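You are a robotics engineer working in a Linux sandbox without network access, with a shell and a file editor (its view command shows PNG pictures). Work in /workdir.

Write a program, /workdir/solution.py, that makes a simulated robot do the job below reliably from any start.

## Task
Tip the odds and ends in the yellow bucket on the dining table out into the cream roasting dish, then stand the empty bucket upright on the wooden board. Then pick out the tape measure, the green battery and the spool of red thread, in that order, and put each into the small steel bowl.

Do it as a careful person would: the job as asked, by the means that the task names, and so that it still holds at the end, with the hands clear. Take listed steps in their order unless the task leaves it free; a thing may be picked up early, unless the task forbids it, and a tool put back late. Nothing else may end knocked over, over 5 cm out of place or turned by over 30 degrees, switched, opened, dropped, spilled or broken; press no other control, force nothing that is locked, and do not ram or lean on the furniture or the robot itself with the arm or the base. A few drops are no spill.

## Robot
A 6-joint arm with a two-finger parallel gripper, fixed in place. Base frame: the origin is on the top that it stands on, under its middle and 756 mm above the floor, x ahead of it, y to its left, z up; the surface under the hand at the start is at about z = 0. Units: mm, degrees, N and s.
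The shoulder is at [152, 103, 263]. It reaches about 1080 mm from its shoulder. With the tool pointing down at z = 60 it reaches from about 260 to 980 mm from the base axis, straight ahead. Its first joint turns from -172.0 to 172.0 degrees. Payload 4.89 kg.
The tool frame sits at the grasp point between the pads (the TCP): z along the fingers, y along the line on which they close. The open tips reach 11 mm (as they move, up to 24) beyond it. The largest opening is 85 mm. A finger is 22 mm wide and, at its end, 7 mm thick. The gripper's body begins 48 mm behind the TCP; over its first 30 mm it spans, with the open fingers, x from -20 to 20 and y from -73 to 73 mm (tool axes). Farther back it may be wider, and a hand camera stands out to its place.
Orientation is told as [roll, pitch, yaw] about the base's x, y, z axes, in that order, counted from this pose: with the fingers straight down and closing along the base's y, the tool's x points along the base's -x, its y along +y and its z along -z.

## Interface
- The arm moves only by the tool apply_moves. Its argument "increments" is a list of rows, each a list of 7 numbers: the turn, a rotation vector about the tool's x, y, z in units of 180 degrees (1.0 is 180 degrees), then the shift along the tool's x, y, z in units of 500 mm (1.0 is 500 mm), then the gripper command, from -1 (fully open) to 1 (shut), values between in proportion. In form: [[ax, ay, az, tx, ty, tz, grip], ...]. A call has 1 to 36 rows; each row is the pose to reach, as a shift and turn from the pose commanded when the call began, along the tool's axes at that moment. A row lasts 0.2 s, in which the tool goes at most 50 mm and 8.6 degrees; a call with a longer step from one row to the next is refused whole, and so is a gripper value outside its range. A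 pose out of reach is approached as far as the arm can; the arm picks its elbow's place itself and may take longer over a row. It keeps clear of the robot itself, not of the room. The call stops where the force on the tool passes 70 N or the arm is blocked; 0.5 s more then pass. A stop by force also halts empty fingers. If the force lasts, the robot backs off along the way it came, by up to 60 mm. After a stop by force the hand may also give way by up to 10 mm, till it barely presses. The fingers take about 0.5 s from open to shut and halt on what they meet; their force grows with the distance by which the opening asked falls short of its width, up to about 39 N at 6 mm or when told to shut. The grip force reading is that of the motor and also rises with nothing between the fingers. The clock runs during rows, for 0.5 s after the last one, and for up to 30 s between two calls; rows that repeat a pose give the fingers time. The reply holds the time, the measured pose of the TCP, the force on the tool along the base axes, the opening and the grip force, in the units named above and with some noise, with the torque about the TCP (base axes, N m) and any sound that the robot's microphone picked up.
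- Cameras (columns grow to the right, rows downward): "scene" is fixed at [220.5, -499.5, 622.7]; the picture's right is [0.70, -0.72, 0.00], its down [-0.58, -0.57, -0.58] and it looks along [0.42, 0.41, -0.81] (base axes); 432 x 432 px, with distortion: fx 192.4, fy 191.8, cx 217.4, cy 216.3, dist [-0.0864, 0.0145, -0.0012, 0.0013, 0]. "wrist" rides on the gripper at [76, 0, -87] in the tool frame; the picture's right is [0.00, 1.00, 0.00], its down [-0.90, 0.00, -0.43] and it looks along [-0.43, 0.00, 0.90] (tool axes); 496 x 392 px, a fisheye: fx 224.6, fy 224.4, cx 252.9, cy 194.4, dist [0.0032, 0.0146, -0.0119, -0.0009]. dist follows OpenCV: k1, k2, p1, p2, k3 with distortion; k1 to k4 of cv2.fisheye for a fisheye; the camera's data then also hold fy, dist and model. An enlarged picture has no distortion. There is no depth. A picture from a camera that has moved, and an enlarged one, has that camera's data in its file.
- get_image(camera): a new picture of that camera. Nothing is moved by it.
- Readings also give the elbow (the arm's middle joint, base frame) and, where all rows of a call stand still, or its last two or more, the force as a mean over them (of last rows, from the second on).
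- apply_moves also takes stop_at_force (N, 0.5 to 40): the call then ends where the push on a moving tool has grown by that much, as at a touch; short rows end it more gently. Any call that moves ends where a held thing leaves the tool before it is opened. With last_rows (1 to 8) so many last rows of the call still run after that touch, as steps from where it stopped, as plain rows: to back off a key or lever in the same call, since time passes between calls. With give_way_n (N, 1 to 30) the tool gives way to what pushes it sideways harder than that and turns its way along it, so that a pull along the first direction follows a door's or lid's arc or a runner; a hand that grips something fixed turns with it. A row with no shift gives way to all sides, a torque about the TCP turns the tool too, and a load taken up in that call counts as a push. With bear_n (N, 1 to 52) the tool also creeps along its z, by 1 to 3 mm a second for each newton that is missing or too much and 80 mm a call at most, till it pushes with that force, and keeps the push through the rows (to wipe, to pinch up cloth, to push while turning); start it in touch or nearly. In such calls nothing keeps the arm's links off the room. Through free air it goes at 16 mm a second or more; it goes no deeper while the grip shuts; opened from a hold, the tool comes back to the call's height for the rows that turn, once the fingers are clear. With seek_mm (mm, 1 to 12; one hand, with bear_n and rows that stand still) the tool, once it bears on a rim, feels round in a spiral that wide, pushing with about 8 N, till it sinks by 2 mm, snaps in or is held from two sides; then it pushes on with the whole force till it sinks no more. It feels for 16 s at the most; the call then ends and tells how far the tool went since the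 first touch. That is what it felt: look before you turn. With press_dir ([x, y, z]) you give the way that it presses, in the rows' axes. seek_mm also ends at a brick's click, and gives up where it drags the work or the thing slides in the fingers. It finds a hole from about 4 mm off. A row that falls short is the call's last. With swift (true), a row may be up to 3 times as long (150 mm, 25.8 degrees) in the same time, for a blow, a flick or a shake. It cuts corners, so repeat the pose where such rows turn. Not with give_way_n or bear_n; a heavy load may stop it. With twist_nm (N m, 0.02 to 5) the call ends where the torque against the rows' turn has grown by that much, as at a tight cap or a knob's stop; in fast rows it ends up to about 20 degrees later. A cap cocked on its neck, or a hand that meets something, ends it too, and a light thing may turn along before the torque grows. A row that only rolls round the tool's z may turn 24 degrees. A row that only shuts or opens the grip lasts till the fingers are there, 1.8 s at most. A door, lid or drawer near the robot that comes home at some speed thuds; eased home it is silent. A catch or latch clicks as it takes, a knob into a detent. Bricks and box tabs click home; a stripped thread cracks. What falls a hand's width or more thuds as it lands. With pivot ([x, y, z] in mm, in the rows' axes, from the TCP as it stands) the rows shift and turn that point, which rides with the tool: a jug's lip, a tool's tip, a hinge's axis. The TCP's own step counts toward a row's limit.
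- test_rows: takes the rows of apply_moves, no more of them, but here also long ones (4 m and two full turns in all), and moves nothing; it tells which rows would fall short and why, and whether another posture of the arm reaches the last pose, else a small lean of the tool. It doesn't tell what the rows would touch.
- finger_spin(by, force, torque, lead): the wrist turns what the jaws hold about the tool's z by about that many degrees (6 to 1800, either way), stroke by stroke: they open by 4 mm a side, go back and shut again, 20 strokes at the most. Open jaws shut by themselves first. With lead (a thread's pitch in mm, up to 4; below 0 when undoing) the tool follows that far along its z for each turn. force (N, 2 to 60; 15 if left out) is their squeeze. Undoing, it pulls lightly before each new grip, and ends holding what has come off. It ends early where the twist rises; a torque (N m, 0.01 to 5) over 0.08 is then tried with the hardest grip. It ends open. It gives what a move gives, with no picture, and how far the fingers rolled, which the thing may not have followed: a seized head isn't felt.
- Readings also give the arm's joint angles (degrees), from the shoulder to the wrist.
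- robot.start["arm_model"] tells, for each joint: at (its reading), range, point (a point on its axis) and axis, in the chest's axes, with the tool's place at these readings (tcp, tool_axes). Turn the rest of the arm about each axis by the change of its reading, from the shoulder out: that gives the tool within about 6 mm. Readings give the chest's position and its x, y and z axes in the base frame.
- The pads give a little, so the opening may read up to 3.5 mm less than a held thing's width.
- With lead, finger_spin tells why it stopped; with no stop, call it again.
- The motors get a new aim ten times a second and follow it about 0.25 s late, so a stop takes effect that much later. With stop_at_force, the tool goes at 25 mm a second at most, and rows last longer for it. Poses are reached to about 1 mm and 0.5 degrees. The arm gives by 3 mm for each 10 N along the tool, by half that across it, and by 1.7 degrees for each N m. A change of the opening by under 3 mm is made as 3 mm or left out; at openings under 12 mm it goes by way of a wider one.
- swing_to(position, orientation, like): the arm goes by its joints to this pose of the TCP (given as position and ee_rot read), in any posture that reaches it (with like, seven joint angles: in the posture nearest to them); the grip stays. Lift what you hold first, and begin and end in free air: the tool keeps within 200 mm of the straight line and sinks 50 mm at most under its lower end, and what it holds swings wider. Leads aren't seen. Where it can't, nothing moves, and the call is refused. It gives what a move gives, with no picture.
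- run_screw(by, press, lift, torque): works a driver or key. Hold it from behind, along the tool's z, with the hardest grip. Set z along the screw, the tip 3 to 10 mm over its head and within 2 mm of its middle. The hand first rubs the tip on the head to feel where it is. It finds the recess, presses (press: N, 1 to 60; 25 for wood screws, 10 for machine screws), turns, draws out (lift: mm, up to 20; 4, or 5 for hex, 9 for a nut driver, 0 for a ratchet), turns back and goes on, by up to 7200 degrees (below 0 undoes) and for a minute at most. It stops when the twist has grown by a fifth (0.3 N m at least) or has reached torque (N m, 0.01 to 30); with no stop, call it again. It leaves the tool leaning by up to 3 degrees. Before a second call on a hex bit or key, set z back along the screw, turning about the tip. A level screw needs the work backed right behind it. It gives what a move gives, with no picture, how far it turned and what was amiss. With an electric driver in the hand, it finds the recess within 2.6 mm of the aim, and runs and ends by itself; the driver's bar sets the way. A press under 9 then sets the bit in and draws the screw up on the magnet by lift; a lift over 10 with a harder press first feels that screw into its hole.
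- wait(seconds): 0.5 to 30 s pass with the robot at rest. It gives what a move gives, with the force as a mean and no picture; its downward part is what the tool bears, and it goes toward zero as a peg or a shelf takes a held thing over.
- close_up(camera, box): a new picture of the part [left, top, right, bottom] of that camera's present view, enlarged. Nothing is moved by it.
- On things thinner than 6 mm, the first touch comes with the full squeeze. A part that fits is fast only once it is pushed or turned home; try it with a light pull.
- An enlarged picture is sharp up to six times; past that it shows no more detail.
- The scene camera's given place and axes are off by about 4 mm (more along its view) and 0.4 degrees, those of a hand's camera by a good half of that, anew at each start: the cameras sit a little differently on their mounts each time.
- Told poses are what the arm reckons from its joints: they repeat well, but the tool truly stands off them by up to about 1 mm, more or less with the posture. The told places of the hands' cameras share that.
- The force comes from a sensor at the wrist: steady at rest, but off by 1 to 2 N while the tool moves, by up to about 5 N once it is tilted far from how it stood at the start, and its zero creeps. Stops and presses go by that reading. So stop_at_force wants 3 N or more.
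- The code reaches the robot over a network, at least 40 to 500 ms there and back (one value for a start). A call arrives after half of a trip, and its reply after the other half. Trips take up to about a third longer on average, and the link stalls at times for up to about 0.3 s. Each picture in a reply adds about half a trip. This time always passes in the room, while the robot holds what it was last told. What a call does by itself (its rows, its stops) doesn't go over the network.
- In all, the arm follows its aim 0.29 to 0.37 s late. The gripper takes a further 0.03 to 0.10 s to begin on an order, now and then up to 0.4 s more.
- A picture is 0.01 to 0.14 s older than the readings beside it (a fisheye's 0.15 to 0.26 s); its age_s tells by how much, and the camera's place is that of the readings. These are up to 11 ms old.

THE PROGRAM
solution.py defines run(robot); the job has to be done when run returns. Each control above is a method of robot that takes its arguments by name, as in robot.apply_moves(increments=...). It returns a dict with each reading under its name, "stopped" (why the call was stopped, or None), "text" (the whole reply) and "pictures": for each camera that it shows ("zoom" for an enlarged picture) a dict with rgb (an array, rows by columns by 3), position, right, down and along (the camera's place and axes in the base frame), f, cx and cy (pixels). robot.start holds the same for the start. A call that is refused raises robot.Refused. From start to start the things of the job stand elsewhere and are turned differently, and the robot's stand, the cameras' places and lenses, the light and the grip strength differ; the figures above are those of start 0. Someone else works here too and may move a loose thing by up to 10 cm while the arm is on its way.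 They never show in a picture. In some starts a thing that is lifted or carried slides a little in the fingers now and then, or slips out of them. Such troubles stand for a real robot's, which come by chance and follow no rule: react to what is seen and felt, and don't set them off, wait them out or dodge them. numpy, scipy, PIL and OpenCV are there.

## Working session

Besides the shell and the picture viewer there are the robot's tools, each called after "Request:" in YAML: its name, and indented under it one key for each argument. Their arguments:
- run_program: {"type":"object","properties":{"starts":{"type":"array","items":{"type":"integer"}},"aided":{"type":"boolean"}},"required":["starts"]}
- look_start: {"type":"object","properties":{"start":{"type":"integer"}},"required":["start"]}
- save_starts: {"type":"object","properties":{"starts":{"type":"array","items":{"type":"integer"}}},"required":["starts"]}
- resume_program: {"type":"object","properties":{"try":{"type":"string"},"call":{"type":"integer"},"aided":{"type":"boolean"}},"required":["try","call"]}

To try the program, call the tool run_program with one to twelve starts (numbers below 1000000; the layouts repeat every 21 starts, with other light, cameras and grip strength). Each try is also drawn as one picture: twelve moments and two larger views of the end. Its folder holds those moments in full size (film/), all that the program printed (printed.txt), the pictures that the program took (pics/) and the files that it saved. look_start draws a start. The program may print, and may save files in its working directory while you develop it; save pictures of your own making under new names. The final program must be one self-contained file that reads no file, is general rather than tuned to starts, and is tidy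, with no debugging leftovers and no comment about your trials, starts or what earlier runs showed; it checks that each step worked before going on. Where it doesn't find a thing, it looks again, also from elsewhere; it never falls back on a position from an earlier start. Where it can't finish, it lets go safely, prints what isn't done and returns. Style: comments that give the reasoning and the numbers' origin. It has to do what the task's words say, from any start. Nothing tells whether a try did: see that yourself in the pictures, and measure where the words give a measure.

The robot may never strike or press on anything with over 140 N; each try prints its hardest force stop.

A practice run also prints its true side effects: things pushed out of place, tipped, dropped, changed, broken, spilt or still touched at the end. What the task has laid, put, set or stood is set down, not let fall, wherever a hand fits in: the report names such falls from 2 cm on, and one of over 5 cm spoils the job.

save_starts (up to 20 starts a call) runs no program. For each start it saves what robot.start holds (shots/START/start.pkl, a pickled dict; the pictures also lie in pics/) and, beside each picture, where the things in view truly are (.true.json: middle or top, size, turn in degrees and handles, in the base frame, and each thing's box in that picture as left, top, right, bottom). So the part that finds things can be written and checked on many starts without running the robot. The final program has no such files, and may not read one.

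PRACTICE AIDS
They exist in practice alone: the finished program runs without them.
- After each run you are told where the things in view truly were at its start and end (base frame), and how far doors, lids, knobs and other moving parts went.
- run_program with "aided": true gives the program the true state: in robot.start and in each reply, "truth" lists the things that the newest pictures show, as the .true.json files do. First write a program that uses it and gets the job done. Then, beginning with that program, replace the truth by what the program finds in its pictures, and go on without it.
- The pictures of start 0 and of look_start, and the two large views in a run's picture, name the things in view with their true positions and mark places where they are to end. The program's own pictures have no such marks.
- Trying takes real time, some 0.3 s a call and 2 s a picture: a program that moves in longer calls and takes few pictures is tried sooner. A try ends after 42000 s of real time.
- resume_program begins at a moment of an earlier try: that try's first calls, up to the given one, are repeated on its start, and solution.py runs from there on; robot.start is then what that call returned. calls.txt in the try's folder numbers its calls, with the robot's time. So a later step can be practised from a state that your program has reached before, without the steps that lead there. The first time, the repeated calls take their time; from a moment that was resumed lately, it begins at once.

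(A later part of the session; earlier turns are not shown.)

```bash
cd /workdir && cat dev/src/80_job.py | sed -n 1,300p
```

```text
# ---------------------------------------------------------------- looking about

# Views of the table from 630 mm, as bearing from the first joint's axis, distance and pitch.
# The first group covers most of the arm's reach; the others are for what that leaves unfound.
SURVEY = ([(a, 500, 0) for a in (-70, -40, -10, 20)],
          [(a, 850, 26) for a in (10, -15, -40, -65)],
          [(a, 480, 0) for a in (-82, -55, 5, 50, 80)])
TABLE_MIDDLE, TABLE_EXTENT = np.array([500.0, -100.0, 0.0]), 800


class Scout:
    """Keeps the world's picture of the table up to date, by moving the hand camera about."""

    def __init__(self, arm, world):
        self.arm, self.world = arm, world
        self.load = None                        # points of the small thing in hand, tool frame

    def go(self, goal):
        path = plan_transit(self.world, self.arm.pose, goal, self.load)
        if path is None:
            raise Stopped("there is no free way")
        self.arm.follow(path, 1.0 if self.load is None else 0.7)

    def aim(self, target, distance, wish=(0, 0, 0), earlier=()):
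        """Takes the camera to a view of target; it stays where it is if there is none."""
        path = plan_look(self.world, self.arm.pose, np.array(target, float), distance, wish,
                         [picture.place for picture in earlier], self.load)
        if path:
            self.arm.follow(path, 1.0 if self.load is None else 0.7)

    def picture(self):
        picture = self.arm.picture()
        if self.load is not None:
            picture.hide(picture.cover(picture.tool.apply(self.load)), picture.maps)
        return picture

    def sweep(self, views):
        """Pictures from these survey views, beginning at the nearer end."""
        poses = [camera_pose(SHOULDER * [1, 1, 0] + distance * heading(course), course, pitch, 630)
                 for course, distance, pitch in views]
        if apart(poses[-1], self.arm.pose) < apart(poses[0], self.arm.pose):
            poses.reverse()
        for pose in poses:
            if self.world.path_room([pose])[0] > 10:
                self.go(pose)
                yield self.picture()

    def blank_out(self, pictures, sought):
        """Hides the things that could be taken for the sought one, or stand in front of it."""
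        world = self.world
        for picture in pictures:
            if world.bucket is not None and sought is not BUCKET:
                picture.hide(picture.cover(world.bucket.apply(BUCKET_SKIN)), [sought.colour])
            for other in (DISH, BOARD) if sought is BOWL else ():
                pose = getattr(world, other.name)
                if pose is not None:
                    picture.hide(picture.cover(pose.apply(other.shape.corners)), [sought.colour])

    def survey(self):
        """Finds the four large things and what else stands about, and trues the camera."""
        world, pictures = self.world, []
        self.arm.shift(UP * max(450 - self.arm.pose.p[2], 0), 1.0)
        for views in SURVEY:
            pictures += self.sweep(views)
            for thing in LARGE_THINGS:
                self.blank_out(pictures, thing)
                fit = find_large(pictures, thing, TABLE_MIDDLE, TABLE_EXTENT)
                setattr(world, thing.name, fit and fit.pose)
            missing = [thing.name for thing in LARGE_THINGS if getattr(world, thing.name) is None]
            if not missing:
                break
        else:
            raise Unfinished("can't find the " + " or the ".join(missing))
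        # Candles are 260 high on a foot 84 across; the fruit stands up to 100 high in its bowl.
        for x, y in find_candles(pictures, TABLE_MIDDLE, TABLE_EXTENT):
            if min(np.hypot(x - p.p[0], y - p.p[1]) for p in (world.bucket, world.board)) > 160:
                world.others += [post(x, y, 24, 265), post(x, y, 48, 60)]
        fruit = find_large(pictures, FRUIT_BOWL, TABLE_MIDDLE, TABLE_EXTENT)
        if fruit:
            world.others.append(post(*fruit.pose.p[:2], 145, 100))
        for swing in (-90, 90):
            self.aim(world.dish.p, 330, (0, 0, swing))
            pictures.append(self.picture())
        self.blank_out(pictures[-2:], DISH)
        self.arm.mount = mount_error(pictures, [(t, getattr(world, t.name)) for t in LARGE_THINGS])

    def sight(self, thing, picture):
        """Takes the thing's place from this picture. Gives how far it has moved, or None."""
        old = getattr(self.world, thing.name)
        self.blank_out([picture], thing)
        fit = find_large([picture], thing, old.p, 160, old.p[2], [old])
        if fit is None:
            return None
        setattr(self.world, thing.name, fit.pose)
        turned = abs(wrap(2 * (fit.pose.yaw - old.yaw))) / 2 if oblong(thing) else 0
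        return apart(fit.pose, old) + np.radians(turned) * thing.half[1]

    def swing_for(self, thing):
        """The hand's swing that lays the thing's long side across the picture, off the fingers."""
        pose = getattr(self.world, thing.name)
        return wrap(2 * (pose.yaw - bearing(pose.p - SHOULDER))) / 2 if oblong(thing) else 0

    def look_at(self, thing, distance):
        """A picture from over the thing, whose place is taken from it; farther off if need be."""
        failed = []
        for _ in range(5):
            target = getattr(self.world, thing.name).p + UP * thing.top / 2
            wish = 0, 0, self.swing_for(thing)
            self.aim(target, distance * (1 + 0.4 * len(failed)), wish, failed)
            picture = self.picture()
            moved = self.sight(thing, picture)
            if moved is None:
                failed.append(picture)
            elif moved < 40:
                return picture
        raise Unfinished(f"can't find the {thing.name} again")

    def fit_bucket(self, pictures):
        """The fits of the bucket as standing clear and level on the table or on the board."""
        world = self.world
        for floor in (0, BOARD_HEIGHT):
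            fit = find_large(pictures, BUCKET, world.bucket.p, 400, floor)
            if fit and fit.match > 0.8 and world.floor_at(fit.pose.p) == floor:
                foot = fit.pose.apply(ring(BUCKET_FOOT - 5, 2))
                if world.distance(foot, ("bucket",)).min() > 0:
                    yield fit

    def fit_leaning_bucket(self, pictures):
        """Its fits as having come down on the edge of the board or the dish."""
        for seed in likely_places(pictures, BUCKET, self.world.bucket.p, 600, 20.0):
            fit = fit_outline(pictures, BUCKET.colour, BUCKET.shape, seed, LEANING,
                              (60, 40, 25, 15, 8, 5))
            if fit.match > 0.6 and tilt_of(fit.pose) < 35:
                yield fit

    def look_at_bucket(self):
        """Takes the bucket's pose from above, or from the sides too; gives the top view."""
        world, pictures = self.world, []
        outward = bearing(world.bucket.p - SHOULDER)
        for distance, wish in ((330, (0, 0, 0)), (400, (outward + 60, 36, 0)),
                               (400, (outward - 60, 36, 0)), (520, (outward, 24, 0))):
            self.aim(world.bucket.p + BUCKET_HEIGHT * UP, distance, wish, pictures)
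            pictures.append(self.picture())
            fits = list(self.fit_bucket(pictures))
            if not fits and len(pictures) > 2:
                fits = list(self.fit_leaning_bucket(pictures))
            if fits:
                world.bucket = turned_to_handle(pictures, max(fits, key=lambda f: f.match).pose)
                return pictures[0]
        raise Unfinished("the bucket isn't to be found standing")

    def views_into_dish(self):
        """Pictures from above, and then from the sides: from straight above, a standing spool
        shows no red and a tape measure on its edge no blue."""
        views = [self.look_at(DISH, 300)]
        yield views[0]
        place = self.world.dish.p
        for side in (-60, 90):
            wish = bearing(place - SHOULDER) + side, 36, self.swing_for(DISH)
            self.aim(place, 300, wish, views)
            views.append(self.picture())
            yield views[-1]

    def spots_in_dish(self, thing, picture):
        confine([picture], self.world, DISH)
        return [spot for spot in marked_spots([picture], thing, self.world.dish.p, 200)
                if self.world.in_dish(spot)]

    def likely_spots(self, thing, near, surveys):
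        """Where the small thing seems to be: in the dish, near that place, in view of the surveys,
        or in the bowl. The bowl comes first if that place is over it."""
        world = self.world
        if world.in_bowl(near):
            self.look_at(BOWL, 230)
            yield world.bowl.p + 30 * UP
        for picture in self.views_into_dish():
            yield from self.spots_in_dish(thing, picture)[:2]
        pictures = []
        for course in (0, 120, 240):
            self.aim(near * [1, 1, 0], 420, (course, 24, 0), pictures)
            pictures.append(self.picture())
        for views in (None, *surveys):
            pictures = list(self.sweep(views)) if views else pictures
            fit = find_small(pictures, thing, world, None, TABLE_MIDDLE, TABLE_EXTENT)
            if convincing(fit):
                yield fit.pose.p
        if surveys:
            self.look_at(BOWL, 230)
            yield world.bowl.p + 30 * UP

    def locate(self, thing, near, released=None):
        """The small thing's pose, and those of the others next to it, from two enlarged views.

        `released` is its pose as it was let go deep in the bowl. It may show badly in the dark
        there, or slide under the others; so that pose holds unless it is seen elsewhere.
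        """
        world = self.world
        self.arm.opening = MAX_GAP
        for spot in self.likely_spots(thing, near, () if released else SURVEY):
            # The camera stays on the side of the dish's middle, where no wall is in its way.
            # Elsewhere the spot may be past the table's edge, so the hand stays over the chairs.
            vessel, pictures = world.vessel_at(spot), []
            course = bearing(spot - (world.dish.p if vessel is DISH else SHOULDER))
            for side in (-60, 60):
                self.aim(spot, 240 if vessel else 460, (course + side, 24, 0), pictures)
                pictures.append(self.arm.close_up(spot, 95))
            fits = find_all_small(pictures, world, spot, 110)
            fit = fits.pop(thing.name, None)
            expected = fit and released and vessel is BOWL
            if expected or convincing(fit) and (vessel or fit.match > 0.8):
                return fit.pose, [(t, fits[t.name].pose) for t in SMALL_THINGS if t.name in fits]
        if released:
            return released, []
        raise Unfinished(f"can't find the {thing.name}")

    def lies_there(self, thing, pose):
        """Whether a picture from here agrees that the small thing hasn't moved."""
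        picture = self.picture()
        confine([picture], self.world, self.world.vessel_at(pose.p))
        # Within 25 degrees of the spool's axis its flange hides the thread, so nothing can be told.
        eye = pose.local(picture.place)
        end_on = thing is SPOOL and abs(eye[2]) > 0.9 * np.linalg.norm(eye)
        if end_on or judge([picture], thing, pose).seen < 0.4:
            return True
        fit = judge([picture], thing, settle([picture], thing, pose, (0, 0, 6, 4, 4, 0)))
        return convincing(fit) and apart(fit.pose, pose) < 6


# ---------------------------------------------------------------- the job

RIM_OPENING = 55.0                              # leaves 20 mm to each side of the bucket's lip


class Job:
    def __init__(self, robot):
        self.arm, self.world = Arm(robot), World()
        self.scout = Scout(self.arm, self.world)
        self.hold = None                        # on the bucket, while the hand has it
        self.new_holds = 0                      # how often it was put back for a better one
        self.tipped = False
        self.doubted = None                     # where a small thing seemed to have gone from
        self.in_bowl = {}                       # by name, the things' poses in the bowl's frame
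        self.last_seen = []                     # the names of those that the last look showed there

    def let_go(self):
        """Frees the hand: what it holds goes back the way it came and is set down first."""
        arm = self.arm
        if arm.holds_something and len(arm.trail) > 3:
            first = arm.trail[0]
            try:
                # It may hang lower than it did, so the way ends 40 mm up and the rest is felt.
                arm.follow([x.shifted(40 * UP * ramp(apart(x, first), 250, 150))
                            for x in arm.trail[::-1]], 0.6)
                arm.feel(first, 8 if self.hold else 4, 3.0)
            except Stopped:
                if arm.holds_something:
                    arm.feel(arm.pose.shifted(-UP * (arm.pose.p[2] - 25)), 8)
        if self.hold:
            self.world.bucket = upright(self.held_bucket(), 0)
        if arm.opening == 0:
            arm.set_fingers(RIM_OPENING if self.hold else arm.gap + 8)
        self.hold = self.scout.load = None
        for way_out in (-100 * arm.pose.R[:, 2], 100 * UP):
            if self.world.path_room(line(arm.pose, arm.pose.shifted(way_out), 4))[-1] > 0:
                return arm.shift(way_out)

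    # -- the bucket

    def bucket_is_full(self, picture):
        """The smallest thing covers 680 square mm; a glint may do so too, so the dish decides."""
        if not self.tipped:
            return True
        if bucket_contents(picture, self.world.bucket) < 200:
            return False
        views = list(self.scout.views_into_dish())
        return not all(any(self.scout.spots_in_dish(thing, view) for view in views)
                       for thing in SMALL_THINGS)

    def bucket_is_on_board(self):
        """Level, and with its foot over the board's edge by a finger's breadth at most."""
        foot = self.world.board.local(self.world.bucket.apply(ring(BUCKET_FOOT, 0)))
        return tilt_of(self.world.bucket) < 4 and box_distance(foot, *BOARD_HALF).max() < 8

    def held_bucket(self):
        return self.arm.pose.then(self.hold.grip.inverse())

    def carry(self, buckets, pace):
        self.arm.follow(tool_poses(self.hold, buckets), pace)
        if not self.arm.holds_something:
            raise Stopped("the bucket has slipped out")

    def sight_past_bucket(self, thing):
        """How far the thing has moved, by a picture taken with the bucket in hand; or None."""
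        picture = self.arm.picture()
        self.world.bucket = self.held_bucket()
        picture.hide(picture.cover(self.world.bucket.apply(self.hold.skin)), picture.maps)
        return self.scout.sight(thing, picture)

    def take_bucket(self, to_tip):
        arm, world = self.arm, self.world
```

```bash
cd /workdir && cat dev/src/80_job.py | sed -n 300,600p
```

```text
        arm, world = self.arm, self.world
        hold, path = plan_hold(world, arm.pose, to_tip)
        arm.opening = RIM_OPENING
        arm.follow(path)
        again = fit_outline([arm.picture()], BUCKET.colour, BUCKET.shape, world.bucket,
                            ROUND_ON_TABLE, (15, 8, 5))
        if again.match < 0.5 or apart(again.pose, world.bucket) > 10:
            raise Stopped("the bucket has been moved")
        goal = world.bucket.then(hold.grip)
        # The rim ends 6 mm from the palm, so a touch in the last 15 mm is only that.
        if arm.feel(goal, 8) and np.linalg.norm(arm.pose.p - goal.p) > 15:
            raise Stopped("a finger has met the rim")
        arm.set_fingers(0)
        if not arm.holds_something:
            raise Stopped("the fingers have missed the rim")
        self.hold = hold
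        self.carry(lifting_path(hold, world.bucket, SLANT * to_tip), 0.5)

    def pour(self, way):
        def tilt(first, last, count, pace):
            tilts = np.linspace(first, last, count)
            self.carry(tipping_path(self.world, self.hold, way.course, way.ahead, tilts), pace)

        tilt(SLANT, 70, 8, 0.7)
        # Slowly from here on, so that the things slide out and aren't thrown.
        tilt(70, way.limit, 12, 0.25)
        self.tipped = True
        self.arm.send([self.arm.pose] * 5)
        tilt(way.limit, SLANT, 20, 0.7)

    def tip_bucket(self):
        world, hold = self.world, self.hold
        for _ in range(4):
            approach = plan_approach(world, hold, self.held_bucket())
            if approach is None:
                break
            way, path = approach
            self.carry(path, 0.7)
            moved = self.sight_past_bucket(DISH)
            if moved is None:
                break
            # With the lip deep between them the fingers stand 14 mm apart; once it has slid down
            # to the pads, 7. The hold is then too short to be trusted, if a better one can be had.
            if self.arm.gap < 11 and self.new_holds < 2:
                self.new_holds += 1
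                raise Stopped("the bucket has slid in the fingers")
            if moved < 15:
                return self.pour(way)
        raise Stopped("the bucket can't be got over the dish")

    def stand_bucket(self):
        arm, world, hold = self.arm, self.world, self.hold
        for _ in range(4):
            spot = world.board.apply(plan_bucket_spot(world))
            plan = plan_standing(world, hold, self.held_bucket(), spot)
            if plan is None:
                break
            self.carry(plan[0], 0.7)
            moved = self.sight_past_bucket(BOARD)
            if moved is None:
                break
            over = plan[1]
            path = plan_carry(world, hold, plan[0][-1], over)
            if moved < 6 and path:
                # The hand leans back by the sag. Beyond the bucket's weight of 4.5 N, it presses.
                level = rocked(hold.angle, hold.grip, SAG)
                self.carry(path + [upright(over, BOARD_HEIGHT + 55).then(level)], 0.6)
                arm.feel(upright(over, BOARD_HEIGHT - 6).then(level).then(hold.grip), 7, 2.5)
                arm.set_fingers(RIM_OPENING)
                self.hold, world.bucket = None, upright(over, BOARD_HEIGHT)
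                return arm.withdraw(100)
        raise Stopped("the bucket can't be got over the board")

    def see_to_bucket(self):
        """Tips it out and stands it on the board, as far as the pictures show a need to."""
        troubled = False
        for _ in range(7):
            try:
                picture = self.scout.look_at_bucket()
                if troubled:
                    self.scout.look_at(DISH, 300)
                    self.scout.look_at(BOARD, 330)
                troubled, full = False, self.bucket_is_full(picture)
                if not full and self.bucket_is_on_board():
                    return
                self.take_bucket(full)
                if full:
                    self.tip_bucket()
                self.stand_bucket()
            except Stopped as trouble:
                print("Trying again:", trouble)
                troubled = True
                self.let_go()
        raise Unfinished("the bucket won't be handled")

    # -- the small things

    def bowl_ground(self):
        bowl = self.world.bowl
        return Ground(self.world, bowl.p, [(t, bowl.then(self.in_bowl[t.name]))
                                           for t in SMALL_THINGS if t.name in self.in_bowl])

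    def kept_free(self, thing):
        """The widest gap in the bowl, along the tape measure's flat side, is kept for the spool."""
        tape = self.in_bowl.get(TAPE.name)
        return [self.world.bowl.then(tape).apply([0, -45, 0])] if tape and thing is BATTERY else []

    def choose_grasp(self, thing, pose, others, least):
        """The grasp that is best for both taking the thing and setting it down, or None."""
        ground, bowl, options = Ground(self.world, pose.p, others), self.bowl_ground(), []
        for grasp in plan_grasps(self.world, ground, thing, pose, least):
            release = plan_release(self.world, bowl, thing, grasp, self.kept_free(thing))
            if release:
                options.append((grasp.cost + 0.6 * release[0], grasp))
        return min(options, key=lambda o: o[0])[1] if options else None

    def drag(self, thing, pose, others):
        """Drags the thing into the open; False if the fingers can't get on top of it."""
        arm, plan = self.arm, plan_drag(self.world, Ground(self.world, pose.p, others), thing, pose)
        if plan:
            tool, stroke = plan
            arm.opening = 0
            self.scout.go(tool.shifted(UP * 70))
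            if arm.feel(tool.shifted(-8 * UP), 4, 3.0):
                rows = line(arm.pose, arm.pose.shifted(stroke), 14)
                arm.send(rows + rows[-1:], bear_n=6, press_dir=(-UP @ arm.pose.R).tolist())
            arm.shift(UP * 70)
        return bool(plan)

    def set_aside(self, thing, pose, others):
        """Moves the thing to a free place in the dish; False if it can't be gripped."""
        for grasp in plan_grasps(self.world, Ground(self.world, pose.p, others), thing, pose, 2):
            tool = plan_aside(self.world, thing, grasp, others)
            if tool:
                self.pick(thing, pose, grasp)
                self.scout.go(tool.shifted(UP * 80))
                self.arm.feel(tool.shifted(-5 * UP), 4, 3.0)
                self.release(grasp)
                return True
        return False

    def make_room(self, thing, pose, others, riders, attempt):
        """Frees a thing that others lie on, or that they or the dish's walls hem in.

        It isn't the others' turn to be picked up, so that is left till dragging has failed.
        """
        world, own = self.world, (thing, pose)
        others = sorted(others, key=lambda other: apart(other[1], pose))
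        means = (self.drag, self.set_aside) if attempt < 5 else (self.set_aside, self.drag)
        clearing = [(move, other) for other in riders or others for move in means]
        if riders or plan_grasps(world, Ground(world, pose.p, []), thing, pose, 3):
            moves = clearing + [(self.drag, own)]
        else:
            moves = [(self.drag, own)] + clearing
        if not any(move(*one, [x for x in [own] + others if x is not one]) for move, one in moves):
            raise Stopped(f"the {thing.name} can't be got at")

    def topple(self, pose, others):
        """Lays the tape measure flat from standing on its edge; False if there is no way to."""
        arm, plan = self.arm, plan_topple(self.world, Ground(self.world, pose.p, others), pose)
        if plan:
            tool, stroke = plan
            arm.opening = 0
            self.scout.go(tool.shifted(UP * 70))
            if not arm.feel(tool, 4):
                arm.feel(tool.shifted(stroke), 5)
            arm.shift(UP * 70)
        return bool(plan)

    def pick(self, thing, pose, grasp):
        arm = self.arm
        arm.opening = grasp.opening
        self.scout.go(grasp.tool.shifted(-HOVER * grasp.tool.R[:, 2]))
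        # From here the thing may show badly, so one that was found twice in a place is there.
        found_twice = self.doubted and apart(self.doubted, pose) < 5
        if not (found_twice or self.scout.lies_there(thing, pose)):
            self.doubted = pose
            raise Stopped(f"the {thing.name} may have been moved")
        # The tips end a mm or two over the floor, so a touch in the last 3 mm is only that.
        if arm.feel(grasp.tool, 5, 4.0) and np.linalg.norm(arm.pose.p - grasp.tool.p) > 3:
            raise Blocked("a finger has met something")
        arm.set_fingers(0)
        # The pads give by 3.5 mm, the spool's thread is 4.5 thinner than its flanges, and a
        # weak grip may leave the thing a little askew.
        if not grasp.width - 9 < arm.gap < 1.15 * grasp.width + 3:
            raise Blocked(f"the fingers haven't closed on the {thing.name}")
        self.scout.load = grasp.held.apply(thing.shape.corners * 1.15)
        arm.shift(UP * (HOVER + 15), 0.5)

    def release(self, grasp):
        self.arm.set_fingers(max(self.arm.gap + 3, grasp.width) + 7)
        self.scout.load = None
        self.arm.withdraw(HOVER)

    def place(self, thing, grasp):
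        """Sets the held thing down in the bowl, and gives the pose in which it was let go."""
        arm, world, met = self.arm, self.world, []
        for _ in range(6):
            avoid = self.kept_free(thing) + met
            release = plan_release(world, self.bowl_ground(), thing, grasp, avoid)
            if release is None:
                break
            tool = release[1]
            self.scout.go(tool.shifted(UP * 80))
            if not arm.holds_something:
                raise Stopped(f"the {thing.name} has slipped out")
            planned = world.bowl
            moved = self.scout.sight(BOWL, self.scout.picture())
            if moved is None or moved > 8:
                self.scout.look_at(BOWL, 230)
                continue
            tool = tool.shifted(world.bowl.p - planned.p)
            # It goes 3 mm past the plan at most: more would tip the light bowl.
            if not arm.feel(tool.shifted(UP * 25), 4):
                arm.feel(tool.shifted(-3 * UP), 4, 2.0)
            # An early touch may be the thing's own on another, or a finger's with the thing in
            # the air. So other places are tried first, and it is never let go over 45 mm up.
            height = arm.pose.apply(self.scout.load)[:, 2].min()
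            if arm.pose.p[2] < tool.p[2] + 12 or height < (45 if len(met) > 1 else 20):
                released = arm.pose.then(grasp.held)
                self.release(grasp)
                return released
            met.append(arm.pose.apply(grasp.held.p))
            arm.shift(UP * 50)
            self.scout.look_at(BOWL, 230)
        raise Stopped(f"the {thing.name} can't be got into the bowl")

    def transfer(self, thing):
        """Brings a small thing into the bowl, and returns once it has been found there."""
        world, near, released, least = self.world, self.world.dish.p, None, 2
        if thing.name in self.in_bowl:
            near, released = world.bowl.p, world.bowl.then(self.in_bowl.pop(thing.name))
        for attempt in range(15):
            try:
                pose, others = self.scout.locate(thing, near, released)
                if world.in_bowl(pose.p):
                    # In the dark bowl the case shows too badly to tell how it is turned.
                    if thing is TAPE and released and not stands(thing, released.R):
                        pose = bedded_tape(world.bowl, released)
                    self.in_bowl[thing.name] = world.bowl.inverse().then(pose)
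                    self.last_seen = [thing.name] + [other.name for other, _ in others]
                    return
                near, released = pose.p, None
                riders = [other for other in others if rests_on(other, (thing, pose))]
                # Standing in the bowl, the tape measure would be in the fingers' way later on.
                if (thing is TAPE and stands(thing, pose.R) == 1 and attempt < 3 and not riders
                        and self.topple(pose, others)):
                    continue
                grasp = None if riders else self.choose_grasp(thing, pose, others, least)
                if grasp:
                    self.pick(thing, pose, grasp)
                    released, near = self.place(thing, grasp), world.bowl.p
                else:
                    least = 2
                    self.make_room(thing, pose, others, riders, attempt)
            except Stopped as trouble:
                print("Trying again:", trouble)
                least += 2 * isinstance(trouble, Blocked)
                self.let_go()
                near = self.arm.pose.p
        raise Unfinished(f"the {thing.name} won't go into the bowl")

    def check_bowl(self):
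        """Setting one thing down may have hidden an earlier one, or else knocked it out."""
        for thing in [t for t in SMALL_THINGS if t.name not in self.last_seen]:
            self.transfer(thing)


def run(robot):
    job = Job(robot)
    steps = [("finding the things", job.scout.survey),
             ("tipping the bucket out and standing it on the board", job.see_to_bucket)]
    steps += [(f"putting the {thing.name} into the bowl", partial(job.transfer, thing))
              for thing in SMALL_THINGS]
    steps += [("checking that all three are still in the bowl", job.check_bowl),
              ("checking that the bucket still stands on the board", job.see_to_bucket)]
    for k, (_, step) in enumerate(steps):
        try:
            step()
        except (Unfinished, Stopped, robot.Refused) as trouble:
            print(f"Stopped, as {trouble}. Not done:", "; ".join(name for name, _ in steps[k:]))
            with contextlib.suppress(Stopped, robot.Refused):
                job.let_go()
            return
    print("Done.")
```

```bash
cd /workdir && cat dev/src/30_plan.py dev/src/40_motion.py | sed -n 1,400p
```

```text
# ---------------------------------------------------------------- planning the free moves

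WANTED_ROOM = 30.0                              # covers the errors of the pictures and the models


def shortfall(room):
    """How badly a path cuts into the wanted room, beyond what its two ends dictate."""
    steps = np.arange(len(room))
    due = np.minimum(room[0] + 4.0 * steps, room[-1] + 4.0 * steps[::-1])
    return float(np.max(np.minimum(due - 3.0, WANTED_ROOM) - room).clip(0))


def plan_transit(world, start, goal, load=None):
    """Tool poses from start to goal: straight if that is free, else in a raised arc.

    `load` holds points of a carried thing, in the tool frame. Returns None if all are blocked.
    """
    count = 8 + int(max(np.linalg.norm(goal.p - start.p) / 25, angle_between(start, goal) / 5))
    paths = [line(start, goal, count)]
    ends = to_posture(*stack([start, goal]))
    count += int(np.degrees(np.abs(ends[1] - ends[0])[[0, 3, 5]].max()) / 5)
    for lift in (0, 50, 100, 170, 250, 350):
        rise = int(lift / 20)
        share = np.r_[np.zeros(rise), np.linspace(0, 1, count), np.ones(rise)]
        posture = ends[0] + share[:, None] * (ends[1] - ends[0])
        up = np.minimum(np.arange(len(share)), np.arange(len(share))[::-1]).clip(0, rise)
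        top = ends[:, 2].min() + lift
        posture[:, 2] += np.maximum(top - posture[:, 2], 0) * up / max(rise, 1)
        posture[:, 2] = posture[:, 2].clip(None, FULL_STRETCH - 60)
        posture[1:-1, 1] = np.minimum(posture[1:-1, 1],
                                      np.sqrt(FULL_STRETCH ** 2 - posture[1:-1, 2] ** 2) - 1)
        paths.append([Pose(*x) for x in zip(*from_posture(posture))])
    best, best_cost = None, 22.0
    for path in paths:
        room = world.path_room(path)
        room[0] = max(room[0], room[1] - 20)    # the arm is there already, whatever the model says
        if load is not None:
            p, R = stack(path)
            room = np.minimum(room, world.distance(p[:, None] + load @ R.transpose(0, 2, 1)).min(1))
        cost = shortfall(room) if room.min() > -100 else 1e3
        if cost < best_cost:
            best, best_cost = path, cost
        if cost == 0:
            break
    return best


def camera_pose(target, course, pitch, distance, spin=0.0):
    """The tool pose that aims the hand camera at target from this distance.

    The view is `pitch` degrees off the vertical towards `course`; spin turns the tool about it.
    The target shows 8 degrees above the picture's middle, well away from the fingers.
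    """
    view = slanted(course, pitch)
    R = view @ turn(UP, course + spin) @ FINGERS_DOWN @ turn([0, 1, 0], CAMERA_PITCH - 8)
    return Pose(np.asarray(target, float) + distance * view[:, 2] - R @ CAMERA_PLACE, R)


def plan_look(world, now, target, distance, wish=(0, 0, 0), avoid=(), load=None):
    """The reachable viewpoint on target that is nearest to the wished course, pitch and swing.

    Viewpoints close to those in `avoid` (camera places) are passed over.
    """
    outward = bearing(target - SHOULDER)
    wanted = slanted(*wish[:2])[:, 2]
    views = [(0.0, outward)] + [(pitch, outward + c) for pitch in (12, 24, 36, 48)
                                for c in range(-180, 180, 30)]
    poses, costs = [], []
    for pitch, course in views:
        off = np.degrees(np.arccos(min(1.0, wanted @ slanted(course, pitch)[:, 2])))
        for swing in (0, -45, 45, -90, 90):
            for scale in (1.0, 1.3):
                poses.append(camera_pose(target, course, pitch, distance * scale,
                                         outward + swing - course))
                costs.append(off + 0.12 * abs(swing - wish[2]) + 40 * (scale - 1))
    p, R = stack(poses)
    room = np.where(can_take(p, R, 2), world.arm_room(p, R), -1e3)
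    costs = np.array(costs) + 2.0 * np.maximum(WANTED_ROOM - room, 0)
    for place in avoid:
        costs += 100 * (np.linalg.norm(p + R @ CAMERA_PLACE - place, axis=1) < 0.4 * distance)
    for k in np.argsort(costs)[:12]:
        path = plan_transit(world, now, poses[k], load) if room[k] > 12 else None
        if path:
            return path
    return None


# ---------------------------------------------------------------- planning with the bucket

# The fingers straddle the wall, leaning as it does, with the rim deep between them. Upright,
# the full bucket (7.5 N, 138 mm from the wall) would pry a weak grip open. Its weight acts some
# 155 mm below the fingers, so carrying it at a slant halves that lever.
RIM_DEPTH, WALL_LEAN, SLANT = 44.0, 6.5, 25.0
PLAY, SAG = 7.0, 3.0                            # degrees by which it may rock, and mostly hangs
CARRY_ROOM = 90.0                               # under the carried bucket: 30 over dish and bowl
FULL_TILT, LEAST_TILT = 124, 112                # things slide out by 102 degrees, plus the play

# Where on the rim, the tool in the bucket's frame, and the bucket's skin at both ends of the play.
Hold = namedtuple("Hold", "angle grip skin")


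def rocked(angle, grip, by):
    """The bucket turned about the fingers, so that its far side rises by this many degrees."""
    R = turn(np.cross(UP, heading(angle)), by)
    return Pose(grip.p - R @ grip.p, R)


def rim_hold(angle, side):
    """The hold at this angle from the spout; side (1 or -1) says where the camera is."""
    out = heading(angle)
    lean = turn(np.cross(UP, out), WALL_LEAN)
    y, z = side * lean @ out, -lean @ UP
    rim = out * (BUCKET_RIM - 1) + UP * BUCKET_HEIGHT
    grip = Pose(rim + RIM_DEPTH * z, np.c_[np.cross(y, z), y, z])
    return Hold(angle, grip, np.vstack([rocked(angle, grip, by).apply(BUCKET_SKIN)
                                        for by in (-PLAY, PLAY)]))


def tool_poses(hold, buckets):
    return [bucket.then(hold.grip) for bucket in buckets]


def at_height(hold, bucket, lowest=CARRY_ROOM):
    """The pose moved up or down till the bucket's lowest point, play included, is this high."""
    return bucket.shifted(UP * (lowest - bucket.apply(hold.skin)[:, 2].min()))


def lifting_path(hold, bucket, slant):
    """Bucket poses that slant it while the table still bears its far edge, and then lift it."""
    edge = -BUCKET_FOOT * heading(hold.angle)
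    turns = [turn(np.cross(UP, edge), angle) for angle in np.linspace(0, slant, 4)]
    path = [bucket.then(Pose(edge - R @ edge, R)) for R in turns]
    return path + line(path[-1], at_height(hold, path[-1]), 4)[1:]


def dish_run(dish, course):
    """Distance from the dish's middle to its inner wall along this course."""
    along = np.abs(dish.R.T @ heading(course))[:2]
    return float(np.min((np.array(DISH_HALF) - 10) / np.maximum(along, 1e-6)))


def tipping_path(world, hold, course, ahead, tilts):
    """Bucket poses that tip it towards `course`, over the side opposite the fingers.

    It starts with its lip `ahead` mm past the dish's middle, where the hand camera sees the dish.
    From 70 degrees on (the wall is level at 84) the lip stays over the dish, well back from
    the middle to give the things room to roll, and as low as the dish's rim allows.
    """
    forward = heading(course)
    lip = heading(hold.angle + 180) * BUCKET_RIM
    lip[2] = BUCKET_HEIGHT
    facing = turn(UP, course - hold.angle - 180)
    back = -0.5 * dish_run(world.dish, course)
    path = []
    for tilt in tilts:
        R = turn(np.cross(UP, forward), tilt) @ facing
        along = np.interp(tilt, (SLANT, 72), (ahead, back))
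        lowest = np.interp(tilt, (50, 85), (CARRY_ROOM, DISH_HEIGHT + 12))
        path.append(at_height(hold, Pose(world.dish.p + along * forward - R @ lip, R), lowest))
    return path


Tipping = namedtuple("Tipping", "cost course ahead limit")


def plan_tipping(world, hold):
    """The ways to tip the bucket with this hold, best first."""
    tilts = np.r_[np.linspace(SLANT, 100, 9), 106:FULL_TILT + 1:3]
    options = []
    for course in world.dish.yaw + np.arange(0, 360, 15):
        for ahead in (400, 320, 240, 160):
            path = tipping_path(world, hold, course, ahead, tilts)
            # The lip is meant to come close to the dish; the arm must keep off it all the same.
            room = np.minimum(world.path_room(tool_poses(hold, path), ("bucket",)),
                              world.bucket_room(path, hold, ("dish", "bowl")))
            good = int(np.argmax(np.r_[room, -1] < 12))
            if good == 0 or tilts[good - 1] < LEAST_TILT:
                continue
            limit = tilts[good - 1]
            # Along the dish the things have most room, and don't run into a corner.
            askew = 90 - abs(wrap(2 * (course - world.dish.yaw))) / 2
            cost = (0.2 * askew + 1.5 * max(118 - limit, 0) + 0.3 * (FULL_TILT - limit)
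                    + max(40 - room[:good].min(), 0) + 0.1 * (400 - ahead))
            options.append(Tipping(cost, course, ahead, limit))
    return sorted(options)


def plan_carry(world, hold, start, goal):
    """Bucket poses from start to goal, as low as is free; None if there is no way."""
    sixth = to_posture(*stack(tool_poses(hold, (start, goal))))
    # The bucket's turn is what the first and sixth joints do together, so it may be the long way.
    rough = np.degrees((sixth[1, 0] - sixth[0, 0]) - (sixth[1, 5] - sixth[0, 5]))
    spin = rough + wrap(goal.yaw - start.yaw - rough)
    count = 4 + int(max(apart(start, goal) / 20, abs(spin) / 5))
    share = np.linspace(0, 1, count)
    unturned = line(start, Pose(goal.p, turn(UP, -spin) @ goal.R), count)
    across = np.cross(UP, goal.p - start.p) / max(apart(start, goal), 1.0)
    best, best_cost = None, 40.0
    for height in (0, 70, 210):
        for bow in (0, 70, -70, 150, -150):
            path = [Pose(x.p + bow * np.sin(np.pi * s) * across + height * UP,
                         turn(UP, s * spin) @ x.R) for s, x in zip(share, unturned)]
            if height:
                path = line(start, path[0], 8)[:-1] + path + line(path[-1], goal, 8)[1:]
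            room = np.minimum(world.path_room(tool_poses(hold, path), ("bucket",)),
                              world.bucket_room(path, hold))
            cost = 2 * shortfall(room) + 0.08 * height + 0.02 * abs(bow)
            if room.min() > 0 and cost < best_cost:
                best, best_cost = path, cost
            if best_cost == 0:
                return best
    return best


def upright(bucket, height):
    return standing(*bucket.p[:2], bucket.yaw, height)


def plan_approach(world, hold, start):
    """The best way to tip that can be got to from start, and the carry there; or None."""
    for way in plan_tipping(world, hold)[:12]:
        goal, = tipping_path(world, hold, way.course, way.ahead, [SLANT])
        path = plan_carry(world, hold, start, goal)
        if path:
            return way, path
    return None


def plan_hold(world, now, to_tip):
    """A hold on the standing bucket that the arm can take, and the way to just above it.

    The places are bare wall, between the spout and the handle's pivots. The folded handle
    then hangs under the lip, and swings away from the things as they leave.
    """
    for angles in ((35, -35), (60, -60)):
        options = []
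        for hold in (rim_hold(a, side) for a in angles for side in (1, -1)):
            tool = world.bucket.then(hold.grip)
            above = tool.shifted(-100 * tool.R[:, 2])
            lift = lifting_path(hold, world.bucket, SLANT * to_tip)
            low_things = "table", "board", "dish", "bowl"
            if (world.path_room([above] + tool_poses(hold, lift), ("bucket",)).min() < 15
                    or world.bucket_room(lift[3:], hold, low_things).min() < 5):
                continue
            cost = 0.05 * abs(joints_of(to_posture(*stack([tool])))[0, 5])
            if to_tip:
                approach = plan_approach(world, hold, lift[-1])
                if approach is None:
                    continue
                cost += approach[0].cost
            path = plan_transit(world, now, above)
            if path:
                options.append((cost, hold, path))
        if options:
            return min(options, key=lambda o: o[0])[1:]
    raise Unfinished("no hold on the bucket's rim is within reach")


def plan_standing(world, hold, start, spot):
    """The way to over `spot` on the board, by way of a pose from which the hand camera sees it.

    Returns the path to that viewpoint and the bucket's pose over the spot, or None.
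    """
    options = []
    for yaw in range(0, 360, 20):
        over = at_height(hold, standing(*spot[:2], yaw))
        down = tool_poses(hold, line(over, upright(over, BOARD_HEIGHT), 3))
        room = world.path_room(down, ("bucket",))
        if room.min() < 20 or not can_take(*stack(down), 6).all():
            continue
        for aside in (170, 90, 0):
            view = over.shifted(-aside * over.R @ heading(hold.angle))
            options.append((apart(start, view) / 10 + abs(wrap(yaw - start.yaw)) / 8
                            + (170 - aside) / 4, view, over))
    for _, view, over in sorted(options, key=lambda o: o[0]):
        path = plan_carry(world, hold, start, view)
        if path and plan_carry(world, hold, view, over):
            return path, over
    return None


# ---------------------------------------------------------------- moving

class Stopped(Exception):
    """A move ended early: the arm met something, or what it held has left the fingers."""


class Blocked(Stopped):
    """The fingers didn't get round the thing."""


class Arm:
    """The robot's controls in terms of poses."""

    def __init__(self, robot):
        self.robot, self.reply = robot, robot.start
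        self.opening = MAX_GAP                  # as last asked of the fingers
        self.trail = []                         # the poses passed since they last shut
        self.mount = np.zeros(6)                # the hand camera's error, as far as it is known
        self.lens = Picture(robot.start["pictures"]["wrist"], self.pose, self.gap)

    @property
    def pose(self):
        R = Rotation.from_euler("xyz", self.reply["ee_rot"], degrees=True).as_matrix()
        return Pose(np.array(self.reply["position"], float), R @ FINGERS_DOWN)

    @property
    def gap(self):
        return float(self.reply["finger_gap"])

    @property
    def holds_something(self):
        return self.opening == 0 and self.gap > 3

    def rows(self, poses):
        """Rows are counted from the measured pose, which cancels the arm's sag under a load."""
        here, grip = self.pose, float(np.clip(1 - 2 * self.opening / MAX_GAP, -1, 1))
        return [np.r_[Rotation.from_matrix(here.R.T @ x.R).as_rotvec() / np.pi,
                      here.local(x.p) / 500, grip].tolist() for x in poses]

    def send(self, poses, **options):
        self.reply = self.robot.apply_moves(increments=self.rows(poses), **options)
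        here = self.pose
        away = [np.linalg.norm(x.p - here.p) + 5 * angle_between(x, here) for x in poses]
        self.trail += poses[:np.argmin(away) + 1]
        return self.reply["stopped"]

    def check(self, poses):
        """Rows that fall short may send the arm into another posture, blind to the room."""
        verdict = self.robot.test_rows(increments=self.rows(poses))["text"]
        if "would fall short" in verdict:
            raise Stopped(verdict)

    def follow(self, path, pace=1.0):
        """Goes along the poses at up to pace times 200 mm and 35 degrees a second."""
        path = [self.pose, *path]
        lengths = [max(np.linalg.norm(b.p - a.p) / 40, angle_between(a, b) / 7) / pace + 1e-6
                   for a, b in zip(path, path[1:])]
        marks = np.r_[0, np.cumsum(lengths)]
        # 22 full rows keep a call under half a turn; each call eases in and out and then rests
        # for two rows, so that the arm has caught up before a reading or a picture is taken.
        cuts = np.linspace(0, marks[-1], int(marks[-1] / 22) + 2)
        for begin, end in zip(cuts, cuts[1:]):
            count = int(end - begin) + 4
            speed = np.minimum(np.minimum(np.arange(1, count + 1), np.arange(count, 0, -1)) / 3, 1)
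            places = np.interp(begin + (end - begin) * np.cumsum(speed) / speed.sum(), marks,
                               np.arange(len(path))).clip(0, len(path) - 1.000001)
            rows = [blend(path[int(x)], path[int(x) + 1], x % 1) for x in places]
            self.check(rows)
            if self.send(rows + rows[-1:] * 2):
                raise Stopped(self.reply["stopped"])

    def feel(self, goal, force, step=5.0):
        """Goes straight to goal, `step` mm a row; True if a touch of this force ended it early."""
        start = self.pose
        steps = max(np.linalg.norm(goal.p - start.p) / step, angle_between(start, goal) / 2)
        rows = line(start, goal, int(steps) + 2)[1:]
        for k in range(0, len(rows), 34):
            part = rows[k:k + 34]
            self.check(part)
            if self.send(part + part[-1:], stop_at_force=force):
                return True
        return False

    def set_fingers(self, opening):
        self.opening, self.trail = min(opening, MAX_GAP), []
        self.send([self.pose] * 3)

    def shift(self, by, pace=0.6):
        self.follow([self.pose.shifted(by)], pace)

    def withdraw(self, distance):
        """Backs out along the fingers."""
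        self.shift(-distance * self.pose.R[:, 2])

    def developed(self, data):
        picture = Picture(data, self.pose, self.gap)
        picture.remount(self.mount)
        return picture

    def picture(self):
        return self.developed(self.robot.get_image(camera="wrist")["pictures"]["wrist"])

    def close_up(self, middle, radius):
        """An enlarged picture of the ball of this radius round `middle`."""
        point = self.lens.tool.apply(self.pose.local(middle))
        (u, v), (height, width) = self.lens.project(point), self.lens.rgb.shape[:2]
        half = min(self.lens.focal[0] * radius / np.linalg.norm(point - self.lens.place), 150)
        u, v = np.clip(u, half, width - half), np.clip(v, half, height - half)
        box = [int(x) for x in (u - half, v - half, u + half, v + half)]
        return self.developed(self.robot.close_up(camera="wrist", box=box)["pictures"]["zoom"])
```

```bash
cd /workdir && python3 -m pyflakes solution.py 2>&1 | head; python3 - <<'E'
import ast,re
src=open('solution.py').read()
t=ast.parse(src)
names=[]
for n in ast.walk(t):
    if isinstance(n,(ast.FunctionDef,ast.ClassDef)): names.append(n.name)
for n in t.body:
    if isinstance(n,ast.Assign):
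        for x in ast.walk(n.targets[0]):
            if isinstance(x,ast.Name): names.append(x.id)
for n in sorted(set(names)):
    if len(re.findall(r'\b'+n+r'\b',src))<2: print('unused',n)
E
grep -n -i -E "start [0-9]|trial|truth|open\(|pickle|debug|earlier run|runs/" solution.py; grep -n "print(" solution.py
```

```text
python3.13: No module named pyflakes
880:        trial = copy.copy(world)
881:        trial.bucket = standing(*world.board.apply(offset)[:2], 0, BOARD_HEIGHT)
882:        best = min((c for c, _ in bowl_attitudes(trial)), default=60)
2003:                print("Trying again:", trouble)
2169:                print("Trying again:", trouble)
2193:            print(f"Stopped, as {trouble}. Not done:", "; ".join(name for name, _ in steps[k:]))
2197:    print("Done.")
```

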